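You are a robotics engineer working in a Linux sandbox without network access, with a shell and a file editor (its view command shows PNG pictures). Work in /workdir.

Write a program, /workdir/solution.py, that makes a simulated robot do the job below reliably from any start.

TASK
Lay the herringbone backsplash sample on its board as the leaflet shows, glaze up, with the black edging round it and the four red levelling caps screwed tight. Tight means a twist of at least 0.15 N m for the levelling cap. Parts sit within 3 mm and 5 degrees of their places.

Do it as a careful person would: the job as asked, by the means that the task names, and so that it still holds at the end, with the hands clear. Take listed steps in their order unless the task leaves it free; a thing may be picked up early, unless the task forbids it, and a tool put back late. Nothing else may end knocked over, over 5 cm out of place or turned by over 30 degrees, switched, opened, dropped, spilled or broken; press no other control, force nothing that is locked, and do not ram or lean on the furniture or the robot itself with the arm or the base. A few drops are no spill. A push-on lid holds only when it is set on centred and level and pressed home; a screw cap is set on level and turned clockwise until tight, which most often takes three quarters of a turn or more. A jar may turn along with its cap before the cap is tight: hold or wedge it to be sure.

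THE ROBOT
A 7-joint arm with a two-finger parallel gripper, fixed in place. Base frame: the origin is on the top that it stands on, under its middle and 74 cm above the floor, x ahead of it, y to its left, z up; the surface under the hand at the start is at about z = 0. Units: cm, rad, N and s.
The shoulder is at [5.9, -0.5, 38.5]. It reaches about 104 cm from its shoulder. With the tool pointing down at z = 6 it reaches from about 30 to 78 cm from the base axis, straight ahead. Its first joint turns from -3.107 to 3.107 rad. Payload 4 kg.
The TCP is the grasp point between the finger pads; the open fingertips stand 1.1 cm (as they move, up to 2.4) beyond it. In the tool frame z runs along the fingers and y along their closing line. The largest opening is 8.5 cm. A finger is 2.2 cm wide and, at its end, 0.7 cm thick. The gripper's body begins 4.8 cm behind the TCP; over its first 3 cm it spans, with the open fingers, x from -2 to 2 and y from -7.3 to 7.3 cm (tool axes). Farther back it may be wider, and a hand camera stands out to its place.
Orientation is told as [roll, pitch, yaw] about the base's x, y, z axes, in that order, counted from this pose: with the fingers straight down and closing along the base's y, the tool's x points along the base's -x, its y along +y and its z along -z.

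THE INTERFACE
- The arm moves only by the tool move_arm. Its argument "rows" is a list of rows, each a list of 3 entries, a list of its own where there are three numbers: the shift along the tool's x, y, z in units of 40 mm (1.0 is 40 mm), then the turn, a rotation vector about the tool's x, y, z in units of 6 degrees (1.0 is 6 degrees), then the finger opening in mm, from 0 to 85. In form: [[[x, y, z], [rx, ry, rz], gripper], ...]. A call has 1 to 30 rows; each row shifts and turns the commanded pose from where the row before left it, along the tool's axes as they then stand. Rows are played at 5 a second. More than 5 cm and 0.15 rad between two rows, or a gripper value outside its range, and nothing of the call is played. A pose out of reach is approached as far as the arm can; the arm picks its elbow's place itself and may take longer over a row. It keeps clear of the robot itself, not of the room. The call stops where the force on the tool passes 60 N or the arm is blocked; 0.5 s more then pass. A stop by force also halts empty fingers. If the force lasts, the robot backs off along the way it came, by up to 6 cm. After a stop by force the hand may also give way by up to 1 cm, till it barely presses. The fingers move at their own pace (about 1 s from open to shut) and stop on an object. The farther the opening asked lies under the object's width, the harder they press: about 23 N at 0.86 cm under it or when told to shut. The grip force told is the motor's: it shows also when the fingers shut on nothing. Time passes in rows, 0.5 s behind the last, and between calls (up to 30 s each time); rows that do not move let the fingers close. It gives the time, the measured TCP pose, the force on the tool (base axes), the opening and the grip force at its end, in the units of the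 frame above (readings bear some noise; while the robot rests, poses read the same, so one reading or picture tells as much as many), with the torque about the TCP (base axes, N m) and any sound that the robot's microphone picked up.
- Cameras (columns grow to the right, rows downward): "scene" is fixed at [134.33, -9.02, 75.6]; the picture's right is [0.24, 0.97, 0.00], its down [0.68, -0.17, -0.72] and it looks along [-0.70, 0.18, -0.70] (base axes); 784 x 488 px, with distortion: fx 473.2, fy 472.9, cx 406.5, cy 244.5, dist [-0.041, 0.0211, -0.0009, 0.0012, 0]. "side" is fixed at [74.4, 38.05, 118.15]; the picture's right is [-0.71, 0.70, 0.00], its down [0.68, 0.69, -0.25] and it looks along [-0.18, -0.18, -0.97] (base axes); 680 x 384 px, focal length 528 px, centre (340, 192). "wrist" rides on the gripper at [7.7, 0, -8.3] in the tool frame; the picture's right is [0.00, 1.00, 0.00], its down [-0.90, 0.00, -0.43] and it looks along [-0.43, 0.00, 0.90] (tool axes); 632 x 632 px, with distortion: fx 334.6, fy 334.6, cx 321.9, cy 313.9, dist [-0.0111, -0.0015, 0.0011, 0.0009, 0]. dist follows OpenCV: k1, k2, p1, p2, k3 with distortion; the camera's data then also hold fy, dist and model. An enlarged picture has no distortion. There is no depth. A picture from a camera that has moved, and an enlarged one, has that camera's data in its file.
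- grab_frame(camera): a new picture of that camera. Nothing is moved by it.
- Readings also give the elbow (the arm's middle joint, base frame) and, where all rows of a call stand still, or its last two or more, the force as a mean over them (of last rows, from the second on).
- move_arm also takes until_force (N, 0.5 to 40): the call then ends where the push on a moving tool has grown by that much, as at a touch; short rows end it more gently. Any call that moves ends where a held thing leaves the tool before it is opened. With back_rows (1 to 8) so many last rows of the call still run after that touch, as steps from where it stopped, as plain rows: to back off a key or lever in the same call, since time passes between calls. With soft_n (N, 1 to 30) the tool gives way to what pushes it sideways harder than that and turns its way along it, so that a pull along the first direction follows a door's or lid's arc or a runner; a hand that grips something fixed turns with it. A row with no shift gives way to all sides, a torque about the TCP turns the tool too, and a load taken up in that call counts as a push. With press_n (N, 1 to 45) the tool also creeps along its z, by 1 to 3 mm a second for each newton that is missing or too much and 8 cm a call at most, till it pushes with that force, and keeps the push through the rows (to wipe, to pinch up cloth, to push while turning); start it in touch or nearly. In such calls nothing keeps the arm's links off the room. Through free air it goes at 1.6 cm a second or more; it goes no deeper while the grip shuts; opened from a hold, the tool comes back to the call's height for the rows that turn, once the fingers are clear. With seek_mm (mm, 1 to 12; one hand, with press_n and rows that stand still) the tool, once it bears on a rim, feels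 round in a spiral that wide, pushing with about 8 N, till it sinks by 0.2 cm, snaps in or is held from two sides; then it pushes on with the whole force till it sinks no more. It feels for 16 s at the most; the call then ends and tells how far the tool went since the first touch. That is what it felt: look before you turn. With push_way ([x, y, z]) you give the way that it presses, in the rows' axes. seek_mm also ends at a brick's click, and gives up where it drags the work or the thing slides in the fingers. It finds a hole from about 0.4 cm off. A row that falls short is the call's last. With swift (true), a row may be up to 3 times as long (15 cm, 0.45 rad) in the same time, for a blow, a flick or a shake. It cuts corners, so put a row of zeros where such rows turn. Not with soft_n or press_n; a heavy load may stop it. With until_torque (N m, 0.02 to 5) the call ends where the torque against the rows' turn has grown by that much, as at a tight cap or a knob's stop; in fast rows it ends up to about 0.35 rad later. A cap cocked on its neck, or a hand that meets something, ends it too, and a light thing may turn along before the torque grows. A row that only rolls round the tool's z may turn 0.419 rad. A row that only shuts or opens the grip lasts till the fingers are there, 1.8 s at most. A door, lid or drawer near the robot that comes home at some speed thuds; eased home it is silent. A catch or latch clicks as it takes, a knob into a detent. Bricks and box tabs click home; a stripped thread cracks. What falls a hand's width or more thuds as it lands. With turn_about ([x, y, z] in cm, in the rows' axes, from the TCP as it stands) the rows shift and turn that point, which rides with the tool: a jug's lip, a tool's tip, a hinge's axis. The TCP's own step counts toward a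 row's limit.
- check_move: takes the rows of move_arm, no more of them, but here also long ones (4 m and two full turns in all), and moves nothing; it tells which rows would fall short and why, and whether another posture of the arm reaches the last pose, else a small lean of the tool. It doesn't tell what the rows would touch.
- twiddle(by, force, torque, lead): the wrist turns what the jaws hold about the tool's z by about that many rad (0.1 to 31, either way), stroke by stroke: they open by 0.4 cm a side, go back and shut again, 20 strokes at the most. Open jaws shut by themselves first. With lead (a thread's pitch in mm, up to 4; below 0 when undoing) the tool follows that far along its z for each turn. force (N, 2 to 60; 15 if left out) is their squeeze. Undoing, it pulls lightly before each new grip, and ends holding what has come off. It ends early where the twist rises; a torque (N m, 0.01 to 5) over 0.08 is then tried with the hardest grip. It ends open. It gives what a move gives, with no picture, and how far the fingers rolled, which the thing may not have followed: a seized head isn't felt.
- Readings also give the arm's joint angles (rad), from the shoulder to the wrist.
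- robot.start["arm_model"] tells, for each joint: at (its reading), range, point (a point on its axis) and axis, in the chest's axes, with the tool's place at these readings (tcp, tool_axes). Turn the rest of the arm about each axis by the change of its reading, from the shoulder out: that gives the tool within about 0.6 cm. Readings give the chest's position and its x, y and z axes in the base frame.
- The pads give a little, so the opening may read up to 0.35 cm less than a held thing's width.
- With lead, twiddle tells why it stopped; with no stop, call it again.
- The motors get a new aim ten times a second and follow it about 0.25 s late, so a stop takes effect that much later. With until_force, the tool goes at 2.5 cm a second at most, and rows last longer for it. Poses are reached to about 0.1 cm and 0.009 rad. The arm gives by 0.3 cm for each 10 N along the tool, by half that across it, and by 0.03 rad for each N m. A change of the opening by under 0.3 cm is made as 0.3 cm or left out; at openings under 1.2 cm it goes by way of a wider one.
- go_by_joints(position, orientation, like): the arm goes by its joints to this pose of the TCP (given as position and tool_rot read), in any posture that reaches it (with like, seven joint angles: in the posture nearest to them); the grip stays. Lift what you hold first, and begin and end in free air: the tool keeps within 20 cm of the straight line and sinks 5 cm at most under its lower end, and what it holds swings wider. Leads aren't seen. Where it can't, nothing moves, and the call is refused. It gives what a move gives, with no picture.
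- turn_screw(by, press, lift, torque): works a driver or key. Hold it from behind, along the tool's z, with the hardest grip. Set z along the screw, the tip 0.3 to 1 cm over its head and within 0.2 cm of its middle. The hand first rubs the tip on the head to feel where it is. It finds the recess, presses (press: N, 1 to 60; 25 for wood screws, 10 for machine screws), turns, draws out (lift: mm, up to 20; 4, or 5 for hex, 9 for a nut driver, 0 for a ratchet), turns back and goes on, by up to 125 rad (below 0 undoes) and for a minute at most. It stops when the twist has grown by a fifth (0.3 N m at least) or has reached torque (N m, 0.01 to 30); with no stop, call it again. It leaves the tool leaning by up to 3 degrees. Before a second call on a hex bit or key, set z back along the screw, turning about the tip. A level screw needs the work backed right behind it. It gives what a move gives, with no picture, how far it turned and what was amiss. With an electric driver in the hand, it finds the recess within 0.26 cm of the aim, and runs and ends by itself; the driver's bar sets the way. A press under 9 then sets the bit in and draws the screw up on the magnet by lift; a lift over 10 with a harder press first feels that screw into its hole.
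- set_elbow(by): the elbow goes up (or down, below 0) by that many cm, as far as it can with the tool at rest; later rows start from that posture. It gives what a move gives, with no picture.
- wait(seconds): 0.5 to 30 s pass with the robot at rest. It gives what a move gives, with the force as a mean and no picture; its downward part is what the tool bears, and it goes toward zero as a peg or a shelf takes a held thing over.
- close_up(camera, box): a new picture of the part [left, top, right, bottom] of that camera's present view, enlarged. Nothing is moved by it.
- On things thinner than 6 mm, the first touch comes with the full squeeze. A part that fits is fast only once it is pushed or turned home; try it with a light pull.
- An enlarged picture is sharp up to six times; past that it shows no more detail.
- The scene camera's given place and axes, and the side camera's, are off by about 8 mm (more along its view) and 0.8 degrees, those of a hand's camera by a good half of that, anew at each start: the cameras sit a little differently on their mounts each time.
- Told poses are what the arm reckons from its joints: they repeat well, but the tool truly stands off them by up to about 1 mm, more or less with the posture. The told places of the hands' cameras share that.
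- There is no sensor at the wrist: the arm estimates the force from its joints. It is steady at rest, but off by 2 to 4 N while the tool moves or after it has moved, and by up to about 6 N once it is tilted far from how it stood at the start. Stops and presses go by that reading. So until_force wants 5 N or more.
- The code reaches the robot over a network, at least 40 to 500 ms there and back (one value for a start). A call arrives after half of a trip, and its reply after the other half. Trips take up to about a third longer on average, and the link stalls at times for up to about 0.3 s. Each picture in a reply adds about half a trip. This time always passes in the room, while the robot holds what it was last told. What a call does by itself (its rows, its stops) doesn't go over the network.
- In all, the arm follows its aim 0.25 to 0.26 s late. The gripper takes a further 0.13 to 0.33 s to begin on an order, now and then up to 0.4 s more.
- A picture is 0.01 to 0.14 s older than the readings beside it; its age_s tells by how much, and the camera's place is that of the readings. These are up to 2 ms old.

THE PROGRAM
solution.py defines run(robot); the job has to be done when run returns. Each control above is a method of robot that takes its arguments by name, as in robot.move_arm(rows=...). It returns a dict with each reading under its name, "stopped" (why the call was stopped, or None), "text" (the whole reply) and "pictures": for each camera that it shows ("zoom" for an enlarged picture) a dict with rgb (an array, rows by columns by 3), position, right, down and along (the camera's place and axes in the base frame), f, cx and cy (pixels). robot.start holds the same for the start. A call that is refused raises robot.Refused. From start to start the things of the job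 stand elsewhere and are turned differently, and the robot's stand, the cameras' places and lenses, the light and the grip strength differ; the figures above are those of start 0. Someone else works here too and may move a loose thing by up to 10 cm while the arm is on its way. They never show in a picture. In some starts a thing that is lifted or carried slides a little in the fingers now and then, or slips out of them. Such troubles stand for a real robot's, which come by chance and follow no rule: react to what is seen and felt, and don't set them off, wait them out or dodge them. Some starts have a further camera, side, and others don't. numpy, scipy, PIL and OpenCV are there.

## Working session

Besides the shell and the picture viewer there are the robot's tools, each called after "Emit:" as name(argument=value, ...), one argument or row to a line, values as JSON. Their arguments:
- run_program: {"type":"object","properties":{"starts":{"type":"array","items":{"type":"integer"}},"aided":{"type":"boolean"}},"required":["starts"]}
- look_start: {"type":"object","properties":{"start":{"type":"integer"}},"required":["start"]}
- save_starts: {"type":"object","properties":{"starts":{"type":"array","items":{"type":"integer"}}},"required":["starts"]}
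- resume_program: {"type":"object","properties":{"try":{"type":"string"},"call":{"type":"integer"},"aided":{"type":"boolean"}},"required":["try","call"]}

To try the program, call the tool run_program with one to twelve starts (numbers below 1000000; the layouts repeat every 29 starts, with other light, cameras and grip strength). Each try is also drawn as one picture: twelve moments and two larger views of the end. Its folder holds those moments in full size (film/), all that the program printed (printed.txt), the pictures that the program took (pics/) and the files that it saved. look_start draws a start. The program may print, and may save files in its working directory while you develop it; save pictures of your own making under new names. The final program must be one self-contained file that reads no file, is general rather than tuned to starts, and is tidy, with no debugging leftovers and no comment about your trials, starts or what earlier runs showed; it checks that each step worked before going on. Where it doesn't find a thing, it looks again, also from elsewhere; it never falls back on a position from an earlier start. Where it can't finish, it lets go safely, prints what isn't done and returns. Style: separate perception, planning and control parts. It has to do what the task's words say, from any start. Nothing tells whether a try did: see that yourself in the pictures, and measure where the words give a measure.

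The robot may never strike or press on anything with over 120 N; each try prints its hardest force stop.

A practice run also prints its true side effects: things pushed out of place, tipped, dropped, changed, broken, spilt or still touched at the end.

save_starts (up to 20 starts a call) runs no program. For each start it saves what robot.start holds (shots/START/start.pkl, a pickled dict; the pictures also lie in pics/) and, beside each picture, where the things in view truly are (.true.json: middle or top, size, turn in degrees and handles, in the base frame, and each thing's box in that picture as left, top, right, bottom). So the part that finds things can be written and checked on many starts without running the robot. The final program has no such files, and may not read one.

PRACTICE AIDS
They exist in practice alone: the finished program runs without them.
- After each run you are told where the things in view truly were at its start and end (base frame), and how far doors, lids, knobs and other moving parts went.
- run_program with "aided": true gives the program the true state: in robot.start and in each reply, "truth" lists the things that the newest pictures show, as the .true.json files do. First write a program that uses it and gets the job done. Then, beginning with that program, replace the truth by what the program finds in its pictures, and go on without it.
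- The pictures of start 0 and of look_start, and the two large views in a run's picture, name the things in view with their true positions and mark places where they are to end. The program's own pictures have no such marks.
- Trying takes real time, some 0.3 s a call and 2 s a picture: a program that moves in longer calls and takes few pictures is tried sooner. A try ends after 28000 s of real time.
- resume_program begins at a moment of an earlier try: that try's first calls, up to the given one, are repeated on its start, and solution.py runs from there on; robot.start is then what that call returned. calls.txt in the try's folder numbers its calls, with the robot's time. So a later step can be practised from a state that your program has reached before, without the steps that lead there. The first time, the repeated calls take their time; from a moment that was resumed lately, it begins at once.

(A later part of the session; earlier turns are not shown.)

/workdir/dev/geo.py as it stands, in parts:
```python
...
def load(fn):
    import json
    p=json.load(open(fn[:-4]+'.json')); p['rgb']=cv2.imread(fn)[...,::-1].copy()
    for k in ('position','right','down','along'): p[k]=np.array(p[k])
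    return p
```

```bash
cd /workdir && ls runs/024_start2917 runs/024_start2917/pics | head -80; cut -c1-200 runs/024_start2917/log.txt | grep -v "^ *#.*pic" | sed -n 1,170p
```

```text
runs/024_start2917:
calls.txt
film
film.png
log.txt
pics
printed.txt
roll123.pkl
roll149.pkl
roll175.pkl
roll200.pkl
roll225.pkl
roll250.pkl
roll303.pkl
roll327.pkl
roll34.pkl
roll352.pkl
roll376.pkl
roll400.pkl
roll424.pkl
roll448.pkl
roll47.pkl
roll472.pkl
roll500.pkl
roll523.pkl
roll71.pkl
roll97.pkl
solution.py
stock20.pkl
texts.txt

runs/024_start2917/pics:
433_wrist.json
433_wrist.png
435_wrist.json
435_wrist.png
438_wrist.json
438_wrist.png
440_wrist.json
440_wrist.png
442_wrist.json
442_wrist.png
444_wrist.json
444_wrist.png
446_wrist.json
446_wrist.png
448_wrist.json
448_wrist.png
450_wrist.json
450_wrist.png
452_wrist.json
452_wrist.png
454_wrist.json
454_wrist.png
456_wrist.json
456_wrist.png
460_wrist.json
460_wrist.png
463_wrist.json
463_wrist.png
465_wrist.json
465_wrist.png
466_wrist.json
466_wrist.png
467_zoom.json
467_zoom.png
469_wrist.json
469_wrist.png
470_wrist.json
470_wrist.png
471_zoom.json
471_zoom.png
473_wrist.json
473_wrist.png
475_wrist.json
475_wrist.png
477_wrist.json
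477_wrist.png
478_wrist.json
478_wrist.png
#1 move_ t779 <56.48 17.56 20.21 h0.30 p-0.00 r-0.00> F[-0.2, -1.2, -0.5] M-0.13 w8.52 q3 0.27 q7 0.14  
> sweep  0
 #3 move_ t782 <15.68 36.69 42.10 h1.31 p0.20 r0.00> F[-0.5, -0.6, 0.4] M-0.10 w8.52 q3 -0.19 q7 -0.01  
 #5 move_ t785 <27.11 45.32 41.88 h1.13 p0.49 r0.01> F[0.3, 0.5, 0.2] M-0.19 w8.52 q3 -0.03 q7 0.01  
 #7 move_ t787 <30.39 28.98 41.94 h0.87 p0.20 r-0.00> F[-0.8, 0.4, -0.2] M-0.27 w8.52 q3 0.08 q7 0.01  
 #9 move_ t789 <47.07 28.59 42.00 h0.60 p0.50 r0.00> F[0.8, 0.0, -0.6] M-0.09 w8.52 q3 0.19 q7 0.04  
 #11 move_ t792 <42.62 9.80 41.89 h0.26 p0.20 r0.01> F[0.1, -1.3, -0.7] M-0.04 w8.52 q3 0.33 q7 0.03  
 #13 move_ t795 <55.88 -0.10 41.98 h-0.00 p0.50 r-0.00> F[-0.3, -0.6, -0.4] M-0.16 w8.52 q3 0.53 q7 0.12  
 #15 move_ t797 <41.67 -12.95 41.98 h-0.35 p0.20 r-0.00> F[-0.2, 0.3, -0.6] M-0.13 w8.52 q3 0.68 q7 0.03  
 #17 move_ t801 <44.34 -32.05 41.98 h-0.70 p0.50 r0.00> F[-1.3, -1.1, -0.2] M-0.02 w8.52 q3 0.83 q7 0.21  
 #19 move_ t804 <21.97 -34.51 41.98 h-1.13 p0.20 r0.00> F[-1.2, -0.6, 0.7] M0.02 w8.52 q3 1.03 q7 0.06  
= sweep -> [9] 
> take_stock 
    levelling cap(32.48 23.79 -0.00|0.0) 6.00
    levelling cap(42.03 37.88 -0.00|0.0) 5.83
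    levelling cap(37.45 50.45 -0.00|0.0) 5.00
    levelling cap(46.16 50.78 -0.00|0.0) 5.00
    short edging(34.83 33.11 0.00|51.7) 2.95
    short edging(6.78 45.76 -0.00|34.4) 1.70
> lay  short edging at (-14.4, 0.2) on the board
 > trace  short edging(34.85 33.10 1.60|51.6)* <21.96 -34.56 41.98 h-1.13 p0.20 r0.00>
  #21 move_ t819 <35.84 31.64 24.48 h-1.13 p-0.00 r0.00> F[-0.6, -0.3, -0.9] M-0.15 w8.52 q3 -0.14 q7 -2.02  
  #22 wait t821 <35.83 31.64 24.46 h-1.13 p-0.00 r0.00> F[-0.5, -0.4, -1.0] M-0.15 w8.52 q3 -0.14 q7 -2.02  
  #24 move_ t825 <36.42 33.35 24.22 h0.07 p-0.00 r0.00> F[-2.1, -0.6, -0.1] M-0.07 w8.52 q3 -0.46 q7 -1.03  
  #25 set_e t826 <36.42 33.35 24.21 h0.07 p-0.00 r0.00> F[-1.9, 0.3, -0.5] M-0.07 w8.52 q3 -0.28 q7 -0.92  
  = find_stray  -> (34.87 33.12 0.05|51.5 lean0.007) 
  > measure_roll  short edging(34.87 33.12 0.00|51.5)*
   #27 move_ t830 <32.50 30.19 9.61 h0.90 p0.00 r0.00> F[-0.3, 0.4, 0.3] M-0.03 w8.52 q3 -0.33 q7 -0.45  
   #30 zoom [293, 365, 375, 447]
   #31 move_ t836 <35.34 36.44 9.70 h-1.24 p-0.00 r0.00> F[-0.4, -0.3, -0.6] M-0.16 w8.52 q3 0.20 q7 -1.90  
   #34 zoom [162, 305, 251, 393]
  = measure_roll -> -2.094 
 = trace -> True [1.4s]
 > trace  short edging(6.80 45.90 1.60|34.0)* <35.34 36.40 9.72 h-1.24 p0.00 r0.00>
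  #35 move_ t842 <8.47 45.58 24.17 h-0.24 p0.00 r0.00> F[-0.1, -0.7, -0.3] M-0.09 w8.52 q3 -0.02 q7 -1.77  
  #37 move_ t844 <8.42 45.89 24.19 h-0.05 p-0.00 r0.00> F[-0.9, -1.4, 0.0] M-0.01 w8.52 q3 -0.07 q7 -1.60  
  = find_stray  -> (6.80 45.83 0.00|34.5 lean0.003) 
  > measure_roll  short edging(6.80 45.83 0.00|34.5)*
   #39 move_ t847 <3.56 43.65 9.73 h0.61 p-0.01 r-0.00> F[-1.7, -0.5, -0.5] M0.03 w8.52 q3 -0.17 q7 -1.24  
   #42 zoom [292, 361, 373, 442]
   #43 move_ t854 <10.27 47.12 9.77 h3.25 p-0.00 r-0.00> F[-1.1, -0.8, 0.2] M-0.11 w8.52 q3 -0.82 q7 0.96  
   #44 set_e t857 <10.28 47.07 9.74 h3.25 p-0.00 r-0.00> F[-0.5, -0.6, -0.5] M-0.06 w8.52 q3 -0.28 q7 1.44  
   #47 zoom [360, 348, 444, 431]
  = measure_roll -> 0.000 
  > update  view38
 = trace -> True [1.3s]
 = next_move  -> SHIFT short edging(34.87 33.12 0.00|51.5)* hold<0.00 0.83 3.05 h0.00 p-0.00 r-0.35> o3.1 -> (31.14 34.90 0.84|51.5 lean1.050) c54.6 
 > carry  SHIFT short edging(34.87 33.12 0.00|51.5)* hold<0.00 0.83 3.05 h0.00 p-0.00 r-0.35> o3.1 -> (31.14 34.90 0.84|51.5 lean1.050) c54.6
  > pick  SHIFT short edging(34.87 33.12 0.00|51.5)* hold<0.00 0.83 3.05 h0.00 p-0.00 r-0.35> o3.1 -> (31.14 34.90 0.84|51.5 lean1.050) c54.6
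   #48 move_ t864 <34.23 33.61 8.13 h0.90 p0.00 r-0.35> F[-1.7, -0.6, 1.2] M0.10 w8.52 q3 0.63 q7 0.09  
   #49 move_ t866 <34.19 33.64 8.15 h0.90 p0.00 r-0.35> F[-1.8, -0.5, 1.3] M0.10 w3.09 q3 0.63 q7 0.09  
   #50 move_ t869 <34.21 33.65 3.03 h0.90 p0.00 r-0.35> F[-1.1, -0.6, 0.2] M0.06 w3.09 q3 0.56 q7 0.08  
   #51 move_ t870 <34.20 33.66 3.03 h0.90 p0.00 r-0.35> F[-0.8, -1.0, 0.4] M0.03 w1.44 q3 0.56 q7 0.08  
  > hover  SHIFT short edging(34.87 33.12 0.00|51.5)* hold<0.00 0.83 3.05 h0.00 p-0.00 r-0.35> o3.1 -> (31.14 34.90 0.84|51.5 lean1.050) c54.6
   #52 move_ t872 <34.18 33.62 8.09 h0.90 p0.00 r-0.35> F[-0.2, 0.9, -1.9] M-0.28 w1.44 q3 0.64 q7 0.11  
   #53 move_ t875 <32.90 33.54 7.91 h0.90 p-0.00 r0.70> F[-1.1, 1.0, 0.3] M-0.08 w1.44 q3 -0.20 q7 0.99  
  > set_down  SHIFT short edging(34.87 33.12 0.00|51.5)* hold<0.00 0.83 3.05 h0.00 p-0.00 r-0.35> o3.1 -> (31.14 34.90 0.84|51.5 lean1.050) c54.6
   #54 move_ t876 <32.90 33.55 7.63 h0.90 p-0.00 r0.70> F[-1.1, 0.1, 0.3] M0.09 w1.44 q3 -0.20 q7 0.99  
   #55 move_ t879 <32.83 33.59 3.04 h0.90 p0.00 r0.70> F[-0.1, 1.7, 0.4] M0.33 w1.44 q3 -0.21 q7 1.04  
   #56 move_ t881 <32.82 33.58 3.07 h0.90 p0.00 r0.70> F[-0.2, 1.6, 1.2] M0.30 w2.52 q3 -0.21 q7 1.04  
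 > trace  short edging(31.14 34.90 0.84|51.5 lean1.050)* <32.89 33.51 3.12 h0.90 p-0.00 r0.70>
  #57 move_ t883 <32.88 33.56 8.13 h0.90 p0.00 r0.70> F[0.2, 0.9, -0.5] M-0.20 w2.52 q3 -0.19 q7 0.99  
  #58 move_ t885 <33.14 35.41 22.65 h0.90 p0.00 r0.00> F[-1.0, -1.7, 0.0] M-0.18 w2.52 q3 0.25 q7 0.14  
  #59 move_ t888 <33.06 35.40 22.62 h0.90 p0.00 r0.00> F[-0.6, -1.5, -0.2] M-0.15 w8.52 q3 0.25 q7 0.14  
  #61 move_ t891 <31.42 35.54 22.80 h2.11 p0.00 r0.00> F[-0.1, -0.4, 0.1] M-0.09 w8.52 q3 -0.08 q7 1.11  
  = find_stray  -> (31.30 34.68 0.03|51.9) 
  > measure_roll  short edging(31.30 34.68 0.00|51.9)*
   #63 move_ t895 <29.07 31.77 9.70 h0.90 p0.00 r-0.00> F[-0.4, -1.7, 0.4] M-0.10 w8.52 q3 0.19 q7 0.27  
   #66 zoom [292, 366, 373, 447]
   #67 move_ t901 <31.74 37.94 9.69 h-1.24 p-0.00 r0.00> F[-0.8, -0.3, 0.2] M0.04 w8.52 q3 0.77 q7 -1.42  
   #68 set_e t904 <31.74 37.97 9.71 h-1.24 p-0.00 r0.00> F[0.2, -1.0, 1.0] M-0.06 w8.52 q3 0.11 q7 -2.08  
   #71 zoom [161, 306, 250, 394]
  = measure_roll -> -1.571 
 = trace -> True [1.5s]
 = next_move  -> SHIFT short edging(31.30 34.68 0.00|51.9)* hold<0.00 0.83 3.05 h0.00 p-0.00 r-0.35> o3.1 -> (31.57 34.47 0.84|51.9 lean1.050) c50.1 
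 > carry  SHIFT short edging(31.30 34.68 0.00|51.9)* hold<0.00 0.83 3.05 h0.00 p-0.00 r-0.35> o3.1 -> (31.57 34.47 0.84|51.9 lean1.050) c50.1
  > pick  SHIFT short edging(31.30 34.68 0.00|51.9)* hold<0.00 0.83 3.05 h0.00 p-0.00 r-0.35> o3.1 -> (31.57 34.47 0.84|51.9 lean1.050) c50.1
   #72 move_ t911 <30.70 35.20 8.19 h0.91 p0.00 r-0.34> F[-1.0, -0.5, -1.1] M-0.09 w8.52 q3 -0.13 q7 -0.94  
   #73 move_ t913 <30.69 35.21 8.17 h0.91 p0.00 r-0.34> F[-1.2, -0.5, -1.2] M-0.09 w3.09 q3 -0.13 q7 -0.94  
   #74 move_ t916 <30.71 35.15 3.06 h0.91 p0.00 r-0.34> F[-1.1, -1.0, -0.4] M-0.02 w3.09 q3 -0.07 q7 -1.01  
   #75 move_ t918 <30.68 35.13 3.05 h0.91 p0.01 r-0.35> F[-0.8, -1.9, -0.7] M0.04 w1.65 q3 -0.06 q7 -1.02  
  > hover  SHIFT short edging(31.30 34.68 0.00|51.9)* hold<0.00 0.83 3.05 h0.00 p-0.00 r-0.35> o3.1 -> (31.57 34.47 0.84|51.9 lean1.050) c50.1
   #76 move_ t920 <30.68 35.17 8.20 h0.91 p-0.00 r-0.35> F[-1.0, -0.4, -1.1] M-0.14 w1.65 q3 -0.12 q7 -0.93  
   #77 move_ t922 <33.39 33.11 7.91 h0.91 p0.00 r0.70> F[-1.0, 0.2, 0.0] M0.10 w1.65 q3 -0.94 q7 0.10  
  > set_down  SHIFT short edging(31.30 34.68 0.00|51.9)* hold<0.00 0.83 3.05 h0.00 p-0.00 r-0.35> o3.1 -> (31.57 34.47 0.84|51.9 lean1.050) c50.1
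   #78 move_ t924 <33.34 33.12 7.66 h0.91 p0.00 r0.70> F[-0.7, 0.3, 0.5] M0.16 w1.65 q3 -0.94 q7 0.10  
   #79 move_ t926 <33.32 33.12 4.22 h0.91 p0.00 r0.70> F[-0.5, 0.4, 2.7] M0.06 w0.21 q3 -0.90 q7 0.12 stopped in row 8: the held thing left the tool; the commanded pose is now the measured one 
  ! set_down the part slipped out
  > put_back  short edging(31.30 34.68 0.00|51.9)*
   #80 move_ t928 <33.32 33.12 4.21 h0.91 p0.00 r0.70> F[-0.5, 0.5, 2.9] M0.05 w2.52 q3 -0.90 q7 0.12  
 ! carry the part slipped out
 > trace  short edging(31.56 34.48 1.60|0.0)* <33.32 33.12 4.22 h0.91 p0.00 r0.70>
  #81 move_ t929 <33.25 33.11 8.22 h0.91 p0.00 r0.70> F[-0.4, 0.1, 1.4] M-0.17 w2.52 q3 -0.94 q7 0.10  
  #82 move_ t932 <32.54 35.75 24.15 h0.91 p0.00 r0.00> F[-0.4, -0.3, 1.0] M-0.02 w2.52 q3 -0.74 q7 -0.48  
  #83 set_e t934 <32.54 35.77 24.16 h0.91 p0.00 r0.00> F[-1.2, -0.1, 0.6] M-0.09 w2.52 q3 -0.11 q7 -0.08  
  #84 move_ t937 <32.52 35.77 24.25 h0.91 p0.00 r0.00> F[-1.1, -0.5, 0.6] M-0.19 w8.52 q3 -0.11 q7 -0.08  
  #86 move_ t941 <30.69 35.84 24.06 h2.12 p-0.00 r-0.00> F[-0.7, -0.2, -0.2] M0.00 w8.52 q3 -0.44 q7 0.88  
  #87 set_e t942 <30.69 35.85 24.10 h2.12 p-0.00 r-0.00> F[-0.4, -0.5, -0.2] M-0.06 w8.52 q3 -0.20 q7 1.03  
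  = find_stray  -> (30.34 35.52 -0.03|52.3 lean0.012) 
  > measure_roll  short edging(30.34 35.53 0.00|52.3)*
   #89 move_ t946 <28.12 32.59 9.70 h0.92 p-0.00 r-0.00> F[-1.3, 0.1, 0.5] M-0.03 w8.52 q3 0.11 q7 0.13  
   #92 zoom [292, 364, 373, 445]
   #93 move_ t952 <30.76 38.83 9.75 h-1.23 p-0.00 r0.01> F[-2.0, -0.7, -0.2] M-0.18 w8.52 q3 0.68 q7 -1.51  
   #94 set_e t955 <30.77 38.82 9.76 h-1.23 p-0.00 r0.01> F[-2.0, -1.9, -0.7] M-0.09 w8.52 q3 0.04 q7 -2.19  
   #97 zoom [162, 304, 250, 392]
  = measure_roll -> 2.094 
 = trace -> True [1.4s]
 = next_move  -> SHIFT short edging(30.34 35.53 0.00|52.3)* hold<0.00 -0.83 3.05 h0.00 p-0.00 r0.35> o3.1 -> (30.06 35.75 0.84|52.3 lean1.050) c50.1 
 > carry  SHIFT short edging(30.34 35.53 0.00|52.3)* hold<0.00 -0.83 3.05 h0.00 p-0.00 r0.35> o3.1 -> (30.06 35.75 0.84|52.3 lean1.050) c50.1
  > pick  SHIFT short edging(30.34 35.53 0.00|52.3)* hold<0.00 -0.83 3.05 h0.00 p-0.00 r0.35> o3.1 -> (30.06 35.75 0.84|52.3 lean1.050) c50.1
   #98 move_ t962 <31.06 34.99 8.23 h0.91 p-0.00 r0.36> F[-1.0, -0.1, 0.5] M-0.08 w8.52 q3 -0.87 q7 -0.45  
   #99 move_ t964 <31.03 35.05 8.17 h0.91 p-0.00 r0.35> F[-1.2, 0.1, 1.0] M-0.06 w3.09 q3 -0.87 q7 -0.45  
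   #100 move_ t967 <30.96 35.03 3.02 h0.91 p-0.00 r0.35> F[-0.8, -1.1, 1.3] M-0.07 w3.09 q3 -0.77 q7 -0.46  
   #101 move_ t969 <30.97 35.03 3.05 h0.91 p-0.00 r0.35> F[-0.7, -1.1, 1.4] M-0.03 w1.41 q3 -0.77 q7 -0.46  
  > hover  SHIFT short edging(30.34 35.53 0.00|52.3)* hold<0.00 -0.83 3.05 h0.00 p-0.00 r0.35> o3.1 -> (30.06 35.75 0.84|52.3 lean1.050) c50.1
   #102 move_ t971 <31.00 34.97 8.23 h0.91 p-0.00 r0.35> F[0.3, -0.2, -1.9] M-0.08 w1.41 q3 -0.87 q7 -0.45  
   #103 move_ t973 <28.33 37.11 7.92 h0.91 p0.00 r-0.69> F[-1.3, -1.3, -1.6] M-0.03 w1.41 q3 -0.28 q7 -1.26  
  > set_down  SHIFT short edging(30.34 35.53 0.00|52.3)* hold<0.00 -0.83 3.05 h0.00 p-0.00 r0.35> o3.1 -> (30.06 35.75 0.84|52.3 lean1.050) c50.1
   #104 move_ t974 <28.32 37.14 7.68 h0.91 p0.00 r-0.69> F[-0.9, -1.1, -0.8] M0.03 w1.41 q3 -0.28 q7 -1.26  
   #105 move_ t977 <28.30 37.08 3.10 h0.91 p0.00 r-0.69> F[-0.6, -0.8, -1.2] M0.02 w1.41 q3 -0.25 q7 -1.31  
   #106 move_ t979 <28.31 37.07 3.11 h0.91 p-0.01 r-0.69> F[-0.3, -1.2, -0.3] M-0.09 w2.49 q3 -0.25 q7 -1.30  
 > trace  short edging(30.06 35.75 0.84|52.3 lean1.050)* <28.30 37.11 3.12 h0.91 p-0.00 r-0.70>
  #107 move_ t981 <28.41 37.06 8.21 h0.91 p-0.01 r-0.69> F[-1.1, -1.3, -0.5] M-0.08 w2.49 q3 -0.28 q7 -1.25  
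  #108 move_ t983 <30.09 37.80 22.69 h0.91 p0.00 r0.00> F[-0.3, -1.7, 0.1] M-0.08 w2.49 q3 -0.73 q7 -0.57  
  #109 set_e t985 <30.12 37.81 22.67 h0.91 p-0.00 r0.00> F[-0.9, -1.2, -0.2] M-0.14 w2.49 q3 -0.25 q7 -0.25  
  #110 move_ t987 <30.12 37.80 22.64 h0.91 p-0.00 r0.00> F[-0.9, -1.3, -0.2] M-0.11 w8.52 q3 -0.25 q7 -0.25  
  #112 move_ t990 <28.27 37.93 22.77 h2.11 p0.00 r0.00> F[0.8, -0.4, -1.0] M-0.03 w8.52 q3 -0.57 q7 0.70  
  #113 set_e t992 <28.19 37.90 22.74 h2.11 p0.00 r0.00> F[0.4, -0.2, -0.5] M0.04 w8.52 q3 -0.45 q7 0.79  
  = find_stray  -> (29.94 35.79 -0.00|52.0 lean0.003) 
  > measure_roll  short edging(29.94 35.79 0.00|52.0)*
   #115 move_ t996 <27.71 32.94 9.76 h0.91 p0.00 r0.00> F[-1.2, -0.2, 0.0] M0.12 w8.52 q3 -0.05 q7 -0.15  
   #118 zoom [292, 365, 373, 446]
   #119 move_ t1002 <30.32 39.09 9.81 h-1.24 p-0.00 r0.00> F[-0.4, -1.1, -0.7] M-0.04 w8.52 q3 0.53 q7 -1.66  
   #120 set_e t1004 <30.36 39.08 9.80 h-1.24 p-0.00 r0.00> F[-0.2, -0.7, 0.4] M-0.12 w8.52 q3 0.23 q7 -1.96  
   #123 zoom [162, 305, 250, 393]
  = measure_roll -> 1.571 
 = trace -> True [1.4s]
 = next_move  -> SHIFT short edging(29.94 35.79 0.00|52.0)* hold<0.00 -0.83 3.05 h0.00 p-0.00 r0.35> o3.1 -> (29.66 36.00 0.84|52.0 lean1.050) c50.1 
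 > carry  SHIFT short edging(29.94 35.79 0.00|52.0)* hold<0.00 -0.83 3.05 h0.00 p-0.00 r0.35> o3.1 -> (29.66 36.00 0.84|52.0 lean1.050) c50.1
  > pick  SHIFT short edging(29.94 35.79 0.00|52.0)* hold<0.00 -0.83 3.05 h0.00 p-0.00 r0.35> o3.1 -> (29.66 36.00 0.84|52.0 lean1.050) c50.1
   #124 move_ t1010 <30.66 35.30 8.26 h0.91 p-0.00 r0.34> F[-1.0, 0.6, -0.3] M-0.01 w8.52 q3 -0.73 q7 -0.30  
   #125 move_ t1012 <30.62 35.31 8.23 h0.91 p-0.00 r0.35> F[-0.9, 0.6, -0.4] M-0.02 w3.09 q3 -0.73 q7 -0.30  
   #126 move_ t1016 <30.55 35.34 3.00 h0.91 p-0.00 r0.35> F[1.1, 0.2, 0.5] M0.23 w3.09 q3 -0.64 q7 -0.30  
   #127 move_ t1017 <30.55 35.34 3.03 h0.91 p-0.00 r0.35> F[1.1, 0.1, 1.0] M0.11 w1.65 q3 -0.64 q7 -0.30  
  > hover  SHIFT short edging(29.94 35.79 0.00|52.0)* hold<0.00 -0.83 3.05 h0.00 p-0.00 r0.35> o3.1 -> (29.66 36.00 0.84|52.0 lean1.050) c50.1
   #128 move_ t1019 <30.60 35.34 8.12 h0.91 p-0.00 r0.34> F[-0.3, -0.3, -1.2] M-0.03 w1.65 q3 -0.72 q7 -0.29  
   #129 move_ t1022 <27.85 37.43 7.97 h0.91 p-0.00 r-0.70> F[-0.5, -1.6, -1.3] M0.02 w1.65 q3 -0.05 q7 -1.13  
  > set_down  SHIFT short edging(29.94 35.79 0.00|52.0)* hold<0.00 -0.83 3.05 h0.00 p-0.00 r0.35> o3.1 -> (29.66 36.00 0.84|52.0 lean1.050) c50.1
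   #130 move_ t1023 <27.85 37.41 7.68 h0.91 p-0.00 r-0.70> F[-0.3, -1.2, -1.0] M-0.04 w1.65 q3 -0.05 q7 -1.13  
   #131 move_ t1026 <27.96 37.41 3.09 h0.91 p-0.00 r-0.70> F[-0.5, -2.0, -0.2] M0.11 w1.65 q3 -0.03 q7 -1.18  
   #132 move_ t1027 <27.96 37.40 3.12 h0.91 p-0.00 r-0.70> F[-0.4, -2.0, 0.6] M0.12 w2.52 q3 -0.03 q7 -1.17  
 > trace  short edging(29.66 36.00 0.84|52.0 lean1.050)* <27.90 37.38 3.12 h0.91 p-0.00 r-0.70>
  #133 move_ t1029 <27.92 37.40 8.16 h0.91 p-0.00 r-0.70> F[-0.1, -1.7, 0.5] M-0.28 w2.52 q3 -0.04 q7 -1.12  
  #134 move_ t1031 <29.69 38.05 22.76 h0.90 p-0.00 r0.00> F[-0.1, -0.7, 0.3] M-0.21 w2.52 q3 -0.46 q7 -0.41  
  #135 set_e t1033 <29.66 38.11 22.72 h0.90 p-0.00 r-0.00> F[0.0, -0.4, 0.4] M-0.08 w2.52 q3 -0.33 q7 -0.32  
  #136 move_ t1035 <29.67 38.11 22.72 h0.90 p-0.00 r-0.00> F[-0.1, -0.4, 0.4] M-0.05 w8.52 q3 -0.33 q7 -0.32  
  #138 move_ t1038 <27.87 38.14 22.64 h2.11 p-0.00 r-0.01> F[-0.6, -0.4, -0.3] M-0.06 w8.52 q3 -0.65 q7 0.63  
  #139 set_e t1040 <27.88 38.14 22.65 h2.11 p-0.00 r-0.01> F[-1.1, -0.4, -0.8] M0.05 w8.52 q3 -0.31 q7 0.86  
  = find_stray  -> (29.77 35.97 0.01|52.2 lean0.004) 
  > measure_roll  short edging(29.77 35.97 0.00|52.2)*
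   #141 move_ t1044 <27.44 33.01 9.76 h0.91 p-0.00 r-0.00> F[-0.3, -0.6, 0.7] M0.07 w8.52 q3 0.05 q7 -0.01  
   #144 zoom [292, 363, 374, 444]
   #145 move_ t1050 <30.21 39.27 9.76 h-1.24 p-0.00 r-0.00> F[-0.9, 0.1, -0.7] M-0.09 w8.52 q3 0.62 q7 -1.58  
   #146 set_e t1052 <30.21 39.28 9.78 h-1.23 p-0.01 r-0.00> F[-0.9, 0.9, 0.1] M-0.11 w8.52 q3 0.17 q7 -2.03  
   #149 zoom [162, 304, 250, 393]
  = measure_roll -> 1.571 
 = trace -> True [1.3s]
 = next_move  -> SHIFT short edging(29.77 35.97 0.00|52.2)* hold<0.00 -0.83 3.05 h0.00 p-0.00 r0.35> o3.1 -> (29.49 36.18 0.84|52.2 lean1.050) c50.0 
 > carry  SHIFT short edging(29.77 35.97 0.00|52.2)* hold<0.00 -0.83 3.05 h0.00 p-0.00 r0.35> o3.1 -> (29.49 36.18 0.84|52.2 lean1.050) c50.0
  > pick  SHIFT short edging(29.77 35.97 0.00|52.2)* hold<0.00 -0.83 3.05 h0.00 p-0.00 r0.35> o3.1 -> (29.49 36.18 0.84|52.2 lean1.050) c50.0
```

```bash
cd /workdir && grep -E "measure_roll ->|w[0-9.]+ .*left the tool|^ *!" runs/024_start2917/log.txt | cut -c1-120; grep -E "^   #.* w1\.[0-9]+ " runs/024_start2917/log.txt | awk '{for(i=1;i<=NF;i++) if($i ~ /^w1/) printf "%s:%s ", $1,$i}'; echo; cat > dev/rolls.py <<'EOF'
import pickle,glob,sys,numpy as np,cv2,re
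fs=sorted(glob.glob(sys.argv[1]+'/roll*.pkl'),key=lambda f:int(re.findall(r'roll(\d+)',f)[0]))
ims=[]
for f in fs[int(sys.argv[2]):int(sys.argv[3])]:
    d=pickle.load(open(f,'rb'))
    col=[]
    for v in d['views']:
        im=v['rgb'].astype(np.float32); im=(255*(im/255)**0.6).astype(np.uint8)
        im=cv2.resize(im,(300,300),interpolation=cv2.INTER_AREA); cv2.putText(im,f.split('/')[-1],(4,16),0,0.5,(255,0,0)); col.append(im)
    ims.append(np.vstack(col))
cv2.imwrite('dev/o.png',np.hstack(ims)[...,::-1])
EOF
python3 dev/rolls.py runs/024_start2917 0 6
```

```text
  = measure_roll -> -2.094 
  = measure_roll -> 0.000 
  = measure_roll -> -1.571 
   #79 move_ t926 <33.32 33.12 4.22 h0.91 p0.00 r0.70> F[-0.5, 0.4, 2.7] M0.06 w0.21 q3 -0.90 q7 0.12 stopped in row 8: 
  ! set_down the part slipped out
 ! carry the part slipped out
  = measure_roll -> 2.094 
  = measure_roll -> 1.571 
  = measure_roll -> 1.571 
  = measure_roll -> 1.571 
  = measure_roll -> 1.571 
  = measure_roll -> 1.571 
  = measure_roll -> 0.000 
  ! pick the fingers did not close on the part
 ! carry the fingers did not close on the part
  ! pick the fingers did not close on the part
 ! carry the fingers did not close on the part
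  = measure_roll -> 1.571 
  = measure_roll -> 1.571 
  = measure_roll -> 1.571 
  = measure_roll -> 1.571 
  = measure_roll -> 1.571 
  = measure_roll -> 1.571 
  = measure_roll -> 1.571 
  = measure_roll -> 0.000 
  ! pick the fingers did not close on the part
 ! carry the fingers did not close on the part
  ! pick the fingers did not close on the part
 ! carry the fingers did not close on the part
  = measure_roll -> 1.571 
  = measure_roll -> 1.571 
! lay short edging at (14.4, 0.2) on the board: the fingers did not close on the part
#51:w1.44 #52:w1.44 #53:w1.44 #54:w1.44 #55:w1.44 #75:w1.65 #76:w1.65 #77:w1.65 #78:w1.65 #101:w1.41 #102:w1.41 #103:w1.41 #104:w1.41 #105:w1.41 #127:w1.65 #128:w1.65 #129:w1.65 #130:w1.65 #131:w1.65 #153:w1.65 #154:w1.65 #155:w1.65 #156:w1.65 #157:w1.65 #179:w1.65 #180:w1.65 #181:w1.65 #182:w1.65 #183:w1.65 #204:w1.65 #205:w1.65 #206:w1.65 #207:w1.65 #208:w1.65 #229:w1.65 #230:w1.65 #231:w1.59 #232:w1.59 #233:w1.59 #254:w1.47 #264:w1.41 #265:w1.41 #266:w1.41 #267:w1.41 #269:w1.41 #270:w1.41 #286:w1.47 #307:w1.65 #308:w1.65 #309:w1.65 #310:w1.65 #311:w1.65 #331:w1.65 #332:w1.65 #333:w1.65 #334:w1.65 #335:w1.65 #356:w1.65 #357:w1.65 #358:w1.65 #359:w1.65 #360:w1.65 #380:w1.65 #381:w1.65 #382:w1.65 #383:w1.65 #384:w1.65 #404:w1.65 #405:w1.65 #406:w1.65 #407:w1.65 #408:w1.65 #428:w1.65 #429:w1.65 #430:w1.65 #431:w1.65 #432:w1.65 #452:w1.65 #453:w1.65 #454:w1.65 #455:w1.65 #456:w1.65 #476:w1.47 #485:w1.47 #504:w1.65 #505:w1.65 #506:w1.65 #507:w1.65 #508:w1.65 #527:w1.65 #528:w1.65 #529:w1.65 #530:w1.65 #531:w1.65 
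```

View /workdir/dev/o.png

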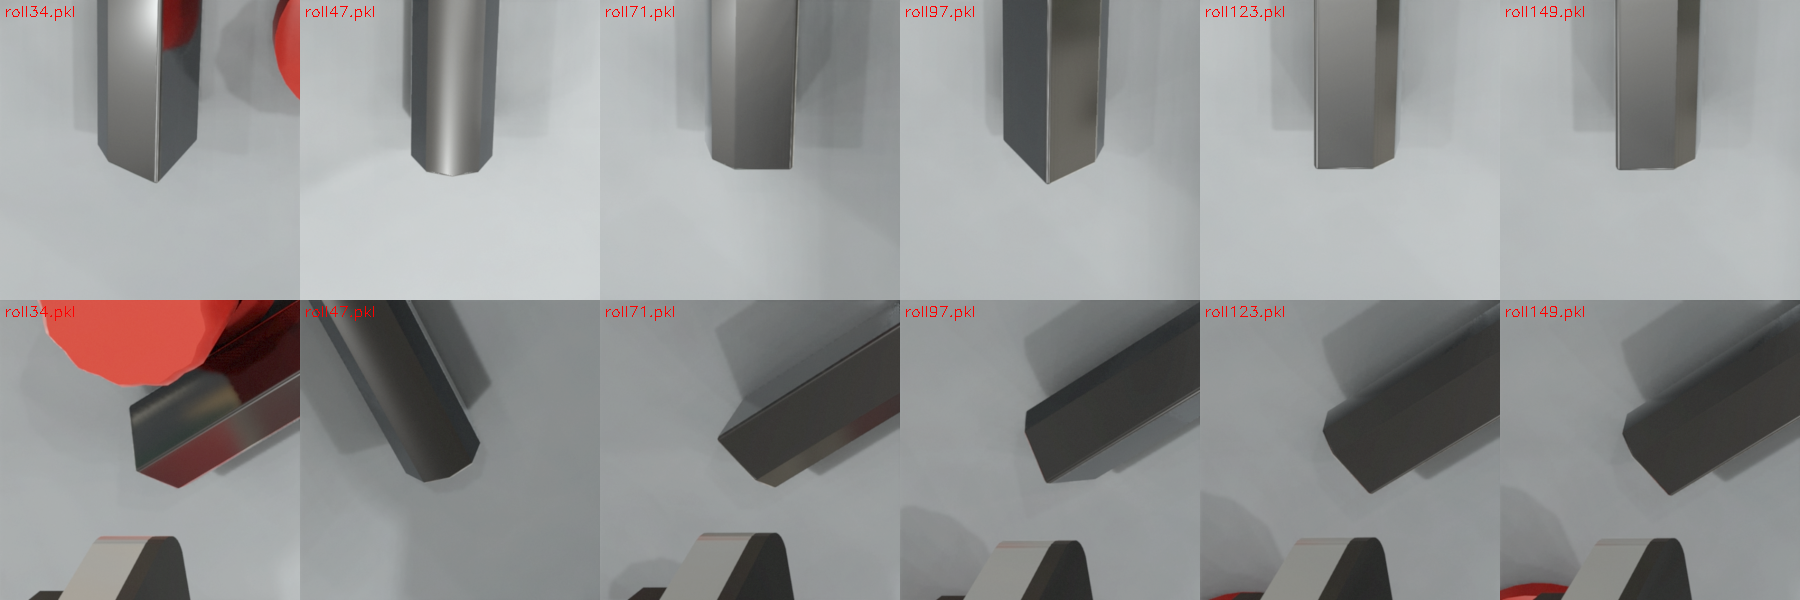

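```bash
cd /workdir && python3 - <<'EOF'
import pickle,numpy as np,cv2
ims=[]
for n in (225,250,303,448,472,500):
    d=pickle.load(open('runs/024_start2917/roll%d.pkl'%n,'rb'))
    col=[]
    for v in d['views']:
        im=v['rgb'].astype(np.float32); im=(255*(im/255)**0.6).astype(np.uint8)
        im=cv2.resize(im,(300,300),interpolation=cv2.INTER_AREA); cv2.putText(im,str(n),(4,16),0,0.5,(255,0,0)); col.append(im)
    ims.append(np.vstack(col))
print(v['rgb'].shape)
cv2.imwrite('dev/o.png',np.hstack(ims)[...,::-1])
EOF
sed -n '/#224/,/#290/p' runs/024_start2917/log.txt | grep -v "#.*pic" | cut -c1-170 | head -90
```

```text
(632, 632, 3)
   #225 zoom [161, 304, 250, 393]
  = measure_roll -> 1.571 
 = trace -> True [1.3s]
 = next_move  -> SHIFT short edging(29.31 36.44 0.00|51.5)* hold<0.00 -0.83 3.05 h0.00 p-0.00 r0.35> o3.1 -> (29.04 36.66 0.84|51.5 lean1.050) c50.0 
 > carry  SHIFT short edging(29.31 36.44 0.00|51.5)* hold<0.00 -0.83 3.05 h0.00 p-0.00 r0.35> o3.1 -> (29.04 36.66 0.84|51.5 lean1.050) c50.0
  > pick  SHIFT short edging(29.31 36.44 0.00|51.5)* hold<0.00 -0.83 3.05 h0.00 p-0.00 r0.35> o3.1 -> (29.04 36.66 0.84|51.5 lean1.050) c50.0
   #226 move_ t1203 <30.01 35.94 8.14 h0.90 p0.00 r0.35> F[0.0, 0.0, 0.4] M0.03 w8.52 q3 -0.76 q7 -0.38  
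   #227 move_ t1205 <30.02 35.94 8.19 h0.90 p0.00 r0.35> F[0.0, 0.0, 0.2] M-0.05 w3.09 q3 -0.76 q7 -0.38  
   #228 move_ t1208 <30.00 35.90 3.02 h0.90 p0.00 r0.35> F[-0.5, 0.9, 1.0] M0.23 w3.09 q3 -0.67 q7 -0.39  
   #229 move_ t1210 <29.99 35.91 3.07 h0.90 p0.00 r0.35> F[-0.7, 1.3, 1.4] M0.21 w1.65 q3 -0.67 q7 -0.39  
  > hover  SHIFT short edging(29.31 36.44 0.00|51.5)* hold<0.00 -0.83 3.05 h0.00 p-0.00 r0.35> o3.1 -> (29.04 36.66 0.84|51.5 lean1.050) c50.0
   #230 move_ t1212 <30.01 35.93 8.20 h0.90 p0.00 r0.35> F[0.4, -0.8, -1.0] M-0.12 w1.65 q3 -0.77 q7 -0.40  
   #231 move_ t1215 <27.38 37.98 7.90 h0.90 p-0.00 r-0.70> F[-0.3, -1.4, -1.4] M-0.01 w1.59 q3 -0.13 q7 -1.18  
  > set_down  SHIFT short edging(29.31 36.44 0.00|51.5)* hold<0.00 -0.83 3.05 h0.00 p-0.00 r0.35> o3.1 -> (29.04 36.66 0.84|51.5 lean1.050) c50.0
   #232 move_ t1216 <27.36 38.00 7.65 h0.90 p-0.00 r-0.70> F[-0.4, -1.9, -0.9] M0.14 w1.59 q3 -0.13 q7 -1.18  
   #233 move_ t1219 <27.36 38.06 3.06 h0.90 p-0.00 r-0.70> F[-0.9, -0.6, -0.1] M0.05 w1.59 q3 -0.11 q7 -1.22  
   #234 move_ t1220 <27.35 38.07 3.10 h0.90 p-0.00 r-0.70> F[-0.9, -0.6, 0.7] M0.04 w2.49 q3 -0.11 q7 -1.22  
 > trace  short edging(29.04 36.66 0.84|51.5 lean1.050)* <27.29 38.05 3.12 h0.90 p-0.00 r-0.70>
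  #235 move_ t1222 <27.37 38.00 8.15 h0.90 p-0.00 r-0.70> F[-0.2, -0.7, 1.3] M-0.19 w2.49 q3 -0.13 q7 -1.17  
  #236 move_ t1224 <29.12 38.77 22.75 h0.90 p0.00 r0.00> F[-0.4, -0.2, -0.5] M-0.03 w2.49 q3 -0.56 q7 -0.50  
  #237 set_e t1227 <29.07 38.73 22.72 h0.90 p0.00 r0.00> F[-0.9, -0.5, 0.1] M-0.11 w2.49 q3 -0.05 q7 -0.17  
  #238 move_ t1229 <29.08 38.72 22.71 h0.90 p0.00 r-0.00> F[-1.0, -0.4, 0.1] M-0.12 w8.52 q3 -0.05 q7 -0.17  
  #240 move_ t1232 <27.31 38.87 22.65 h2.10 p-0.00 r0.00> F[-0.7, -0.1, -0.4] M-0.09 w8.52 q3 -0.39 q7 0.78  
  = find_stray  -> (29.16 36.54 0.04|51.2 lean0.004) 
  > measure_roll  short edging(29.15 36.54 0.00|51.2)*
   #242 move_ t1236 <26.76 33.67 9.74 h0.90 p0.00 r0.01> F[-0.8, 0.1, 0.2] M0.05 w8.52 q3 -0.00 q7 -0.10  
   #245 zoom [294, 364, 375, 445]
   #246 move_ t1242 <32.30 37.77 9.80 h3.04 p0.00 r-0.00> F[-0.2, -0.4, -0.6] M-0.09 w8.52 q3 -0.56 q7 1.45  
   #247 set_e t1245 <32.26 37.76 9.76 h3.04 p-0.00 r-0.00> F[-0.4, -0.5, 0.2] M-0.15 w8.52 q3 -0.04 q7 2.03  
   #250 zoom [418, 304, 506, 392]
  = measure_roll -> 0.000 
  > update  view241
 = trace -> True [1.4s]
 = next_move  -> LAY short edging(29.23 36.51 -0.00|51.4) hold<0.00 0.00 2.77 h0.00 p-0.00 r0.00> o2.8 -> (65.54 7.48 1.60|44.8) c0.7 
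 > carry  LAY short edging(29.23 36.51 -0.00|51.4) hold<0.00 0.00 2.77 h0.00 p-0.00 r0.00> o2.8 -> (65.54 7.48 1.60|44.8) c0.7
  > pick  LAY short edging(29.23 36.51 -0.00|51.4) hold<0.00 0.00 2.77 h0.00 p-0.00 r0.00> o2.8 -> (65.54 7.48 1.60|44.8) c0.7
   #251 move_ t1252 <29.25 36.54 7.91 h0.90 p0.00 r0.00> F[-1.3, -0.4, -0.4] M-0.12 w8.52 q3 0.46 q7 0.54  
   #252 move_ t1254 <29.25 36.53 7.89 h0.90 p0.00 r-0.00> F[-1.3, -0.3, -0.3] M-0.13 w2.85 q3 0.46 q7 0.54  
   #253 move_ t1257 <29.23 36.49 2.84 h0.90 p0.00 r-0.00> F[-1.1, -0.1, 0.7] M0.11 w2.85 q3 0.35 q7 0.59  
   #254 move_ t1259 <29.25 36.50 2.83 h0.90 p0.00 r-0.00> F[-0.8, -0.8, 0.6] M0.04 w1.47 q3 0.35 q7 0.59  
   #255 move_ t1260 <29.24 36.50 2.83 h0.90 p0.00 r-0.00> F[-0.8, -0.4, 0.5] M-0.04 w2.79 q3 0.35 q7 0.59  
  ! pick the fingers did not close on the part
 ! carry the fingers did not close on the part
 = next_move  -> LAY short edging(6.81 45.80 0.00|34.4) hold<0.00 0.00 2.77 h0.00 p-0.00 r0.00> o2.8 -> (65.54 7.48 1.60|44.8) c1.9 
 > measure  short edging(6.81 45.80 0.00|34.4) <6.81 45.80 2.77 h0.60 p-0.00 r0.00>
  #256 move_ t1262 <29.28 36.47 7.58 h0.90 p0.00 r0.00> F[-0.1, -0.5, 0.1] M-0.12 w2.79 q3 0.45 q7 0.55  
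  #257 move_ t1265 <6.90 45.81 17.72 h0.60 p0.00 r0.00> F[0.2, -1.2, 0.9] M-0.20 w2.79 q3 0.73 q7 -0.39  
  #258 set_e t1267 <6.90 45.81 17.70 h0.60 p0.00 r0.00> F[-0.2, -0.2, 0.3] M-0.09 w2.79 q3 0.25 q7 -0.75  
  #259 move_ t1270 <6.89 45.79 17.67 h0.60 p0.00 r0.00> F[-0.3, -0.2, 0.3] M-0.07 w8.52 q3 0.25 q7 -0.74  
  > update  view260
 = measure -> True 
 = next_move  -> LAY short edging(6.82 45.74 0.00|34.0) hold<0.00 0.00 2.77 h0.00 p-0.00 r0.00> o2.8 -> (65.54 7.48 1.60|44.8) c1.9 
 > carry  LAY short edging(6.82 45.74 0.00|34.0) hold<0.00 0.00 2.77 h0.00 p-0.00 r0.00> o2.8 -> (65.54 7.48 1.60|44.8) c1.9
  > pick  LAY short edging(6.82 45.74 0.00|34.0) hold<0.00 0.00 2.77 h0.00 p-0.00 r0.00> o2.8 -> (65.54 7.48 1.60|44.8) c1.9
   #261 move_ t1272 <6.74 45.77 7.90 h0.59 p0.00 r-0.00> F[-0.3, 0.1, 0.1] M0.01 w8.52 q3 0.19 q7 -0.72  
   #262 move_ t1274 <6.75 45.77 7.90 h0.59 p-0.00 r0.00> F[-0.7, 0.2, 0.2] M-0.06 w2.85 q3 0.18 q7 -0.71  
   #263 move_ t1277 <6.73 45.70 2.84 h0.59 p-0.00 r0.00> F[-0.5, -0.9, 0.1] M-0.07 w2.85 q3 0.14 q7 -0.69  
   #264 move_ t1279 <6.74 45.71 2.87 h0.59 p-0.00 r0.00> F[-0.6, -0.7, 0.1] M-0.09 w1.41 q3 0.14 q7 -0.69  
  > hover  LAY short edging(6.82 45.74 0.00|34.0) hold<0.00 0.00 2.77 h0.00 p-0.00 r0.00> o2.8 -> (65.54 7.48 1.60|44.8) c1.9
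   #265 move_ t1281 <6.77 45.82 8.01 h0.59 p-0.00 r0.00> F[-1.3, 0.4, -2.0] M-0.18 w1.41 q3 0.18 q7 -0.72  
   #266 move_ t1286 <65.32 7.28 7.91 h0.77 p-0.01 r0.00> F[-1.0, -0.9, -0.6] M-0.17 w1.41 q3 -0.10 q7 0.58  
   #267 wait t1289 <65.34 7.29 7.99 h0.77 p-0.01 r-0.00> F[-1.3, -1.1, -0.4] M-0.07 w1.41 q3 -0.10 q7 0.57  
    = fit_board view268 (55.65 17.88 0.00|134.8) 0.500 -> Fit(55.65 17.88 0.00|134.8) s0.00/0.00 
   = board_is_at  -> True 
  > set_down  LAY short edging(6.82 45.74 0.00|34.0) hold<0.00 0.00 2.77 h0.00 p-0.00 r0.00> o2.8 -> (65.54 7.48 1.60|44.8) c1.9
   #269 move_ t1290 <65.56 7.48 7.62 h0.78 p0.00 r0.00> F[-0.8, -1.1, -0.2] M-0.10 w1.41 q3 -0.10 q7 0.59  
   #270 move_ t1293 <65.57 7.47 5.02 h0.78 p0.00 r0.00> F[-0.8, -0.7, -0.8] M0.17 w1.41 q3 -0.10 q7 0.58  
   #271 move_ t1294 <65.58 7.48 5.05 h0.78 p0.00 r0.00> F[-0.9, -0.6, 0.0] M0.18 w2.19 q3 -0.10 q7 0.58  
  > check  short edging(65.54 7.48 1.60|44.8) short edging at (-14.4, 0.2) on the board
   > touch  short edging(65.54 7.48 1.60|44.8) short edging at (-14.4, 0.2) on the board -0.330
    #272 move_ t1295 <65.56 7.49 7.50 h0.78 p0.00 r0.00> F[1.0, -0.6, 0.4] M-0.17 w2.19 q3 -0.10 q7 0.58  
    #273 move_ t1297 <60.50 2.53 7.40 h0.79 p0.01 r0.00> F[-0.6, -0.2, -0.7] M-0.10 w2.19 q3 -0.11 q7 0.64  
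    #274 move_ t1298 <60.52 2.48 7.41 h0.78 p0.00 r0.00> F[-0.4, -0.5, -0.9] M-0.08 w0.00 q3 -0.11 q7 0.64  
    #275 move_ t1301 <60.56 2.42 5.45 h0.78 p0.00 r0.00> F[-1.0, -0.5, 1.0] M0.08 w0.00 q3 -0.10 q7 0.64 stopped in row 10: the force on the tool changed by as much as wa
   = touch -> -0.043 
   > touch  short edging(65.54 7.48 1.60|44.8) short edging at (-14.4, 0.2) on the board 0.330
    #276 move_ t1302 <60.52 2.49 7.47 h0.78 p0.00 r0.00> F[1.0, 0.0, -0.5] M-0.05 w0.00 q3 -0.11 q7 0.64  
    #277 move_ t1304 <70.53 12.59 7.55 h0.78 p0.00 r-0.00> F[-1.3, 0.0, 0.1] M-0.14 w0.00 q3 -0.10 q7 0.53  
    #278 move_ t1307 <70.54 12.56 5.46 h0.78 p0.00 r-0.00> F[-1.9, -0.6, 1.9] M0.07 w0.00 q3 -0.10 q7 0.53 stopped in row 10: the force on the tool changed by as much as 
   = touch -> -0.033 
> lay  short edging at (14.4, 0.2) on the board
 = next_move  -> LAY short edging(29.23 36.51 -0.00|51.4) hold<0.00 0.00 2.77 h0.00 p-0.00 r0.00> o2.8 -> (45.31 27.83 1.60|44.8) c2.8 
 > measure  short edging(29.23 36.51 -0.00|51.4) <29.23 36.51 2.77 h0.90 p0.00 r-0.00>
  #279 move_ t1309 <70.53 12.53 7.53 h0.78 p0.00 r-0.00> F[-1.0, -0.3, -0.1] M-0.30 w0.00 q3 -0.10 q7 0.54  
  #280 move_ t1312 <29.25 36.49 17.76 h0.90 p0.00 r0.00> F[-0.3, -0.1, 0.1] M-0.11 w0.00 q3 -0.10 q7 -0.18  
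  #281 move_ t1314 <29.29 36.57 17.68 h0.89 p-0.00 r0.00> F[-0.6, 0.2, 0.0] M-0.12 w8.49 q3 -0.10 q7 -0.18  
  > update  view282
 = measure -> True 
 = next_move  -> LAY short edging(29.20 36.51 -0.00|51.3) hold<0.00 0.00 2.77 h0.00 p-0.00 r0.00> o2.8 -> (45.31 27.83 1.60|44.8) c2.8 
 > carry  LAY short edging(29.20 36.51 -0.00|51.3) hold<0.00 0.00 2.77 h0.00 p-0.00 r0.00> o2.8 -> (45.31 27.83 1.60|44.8) c2.8
```

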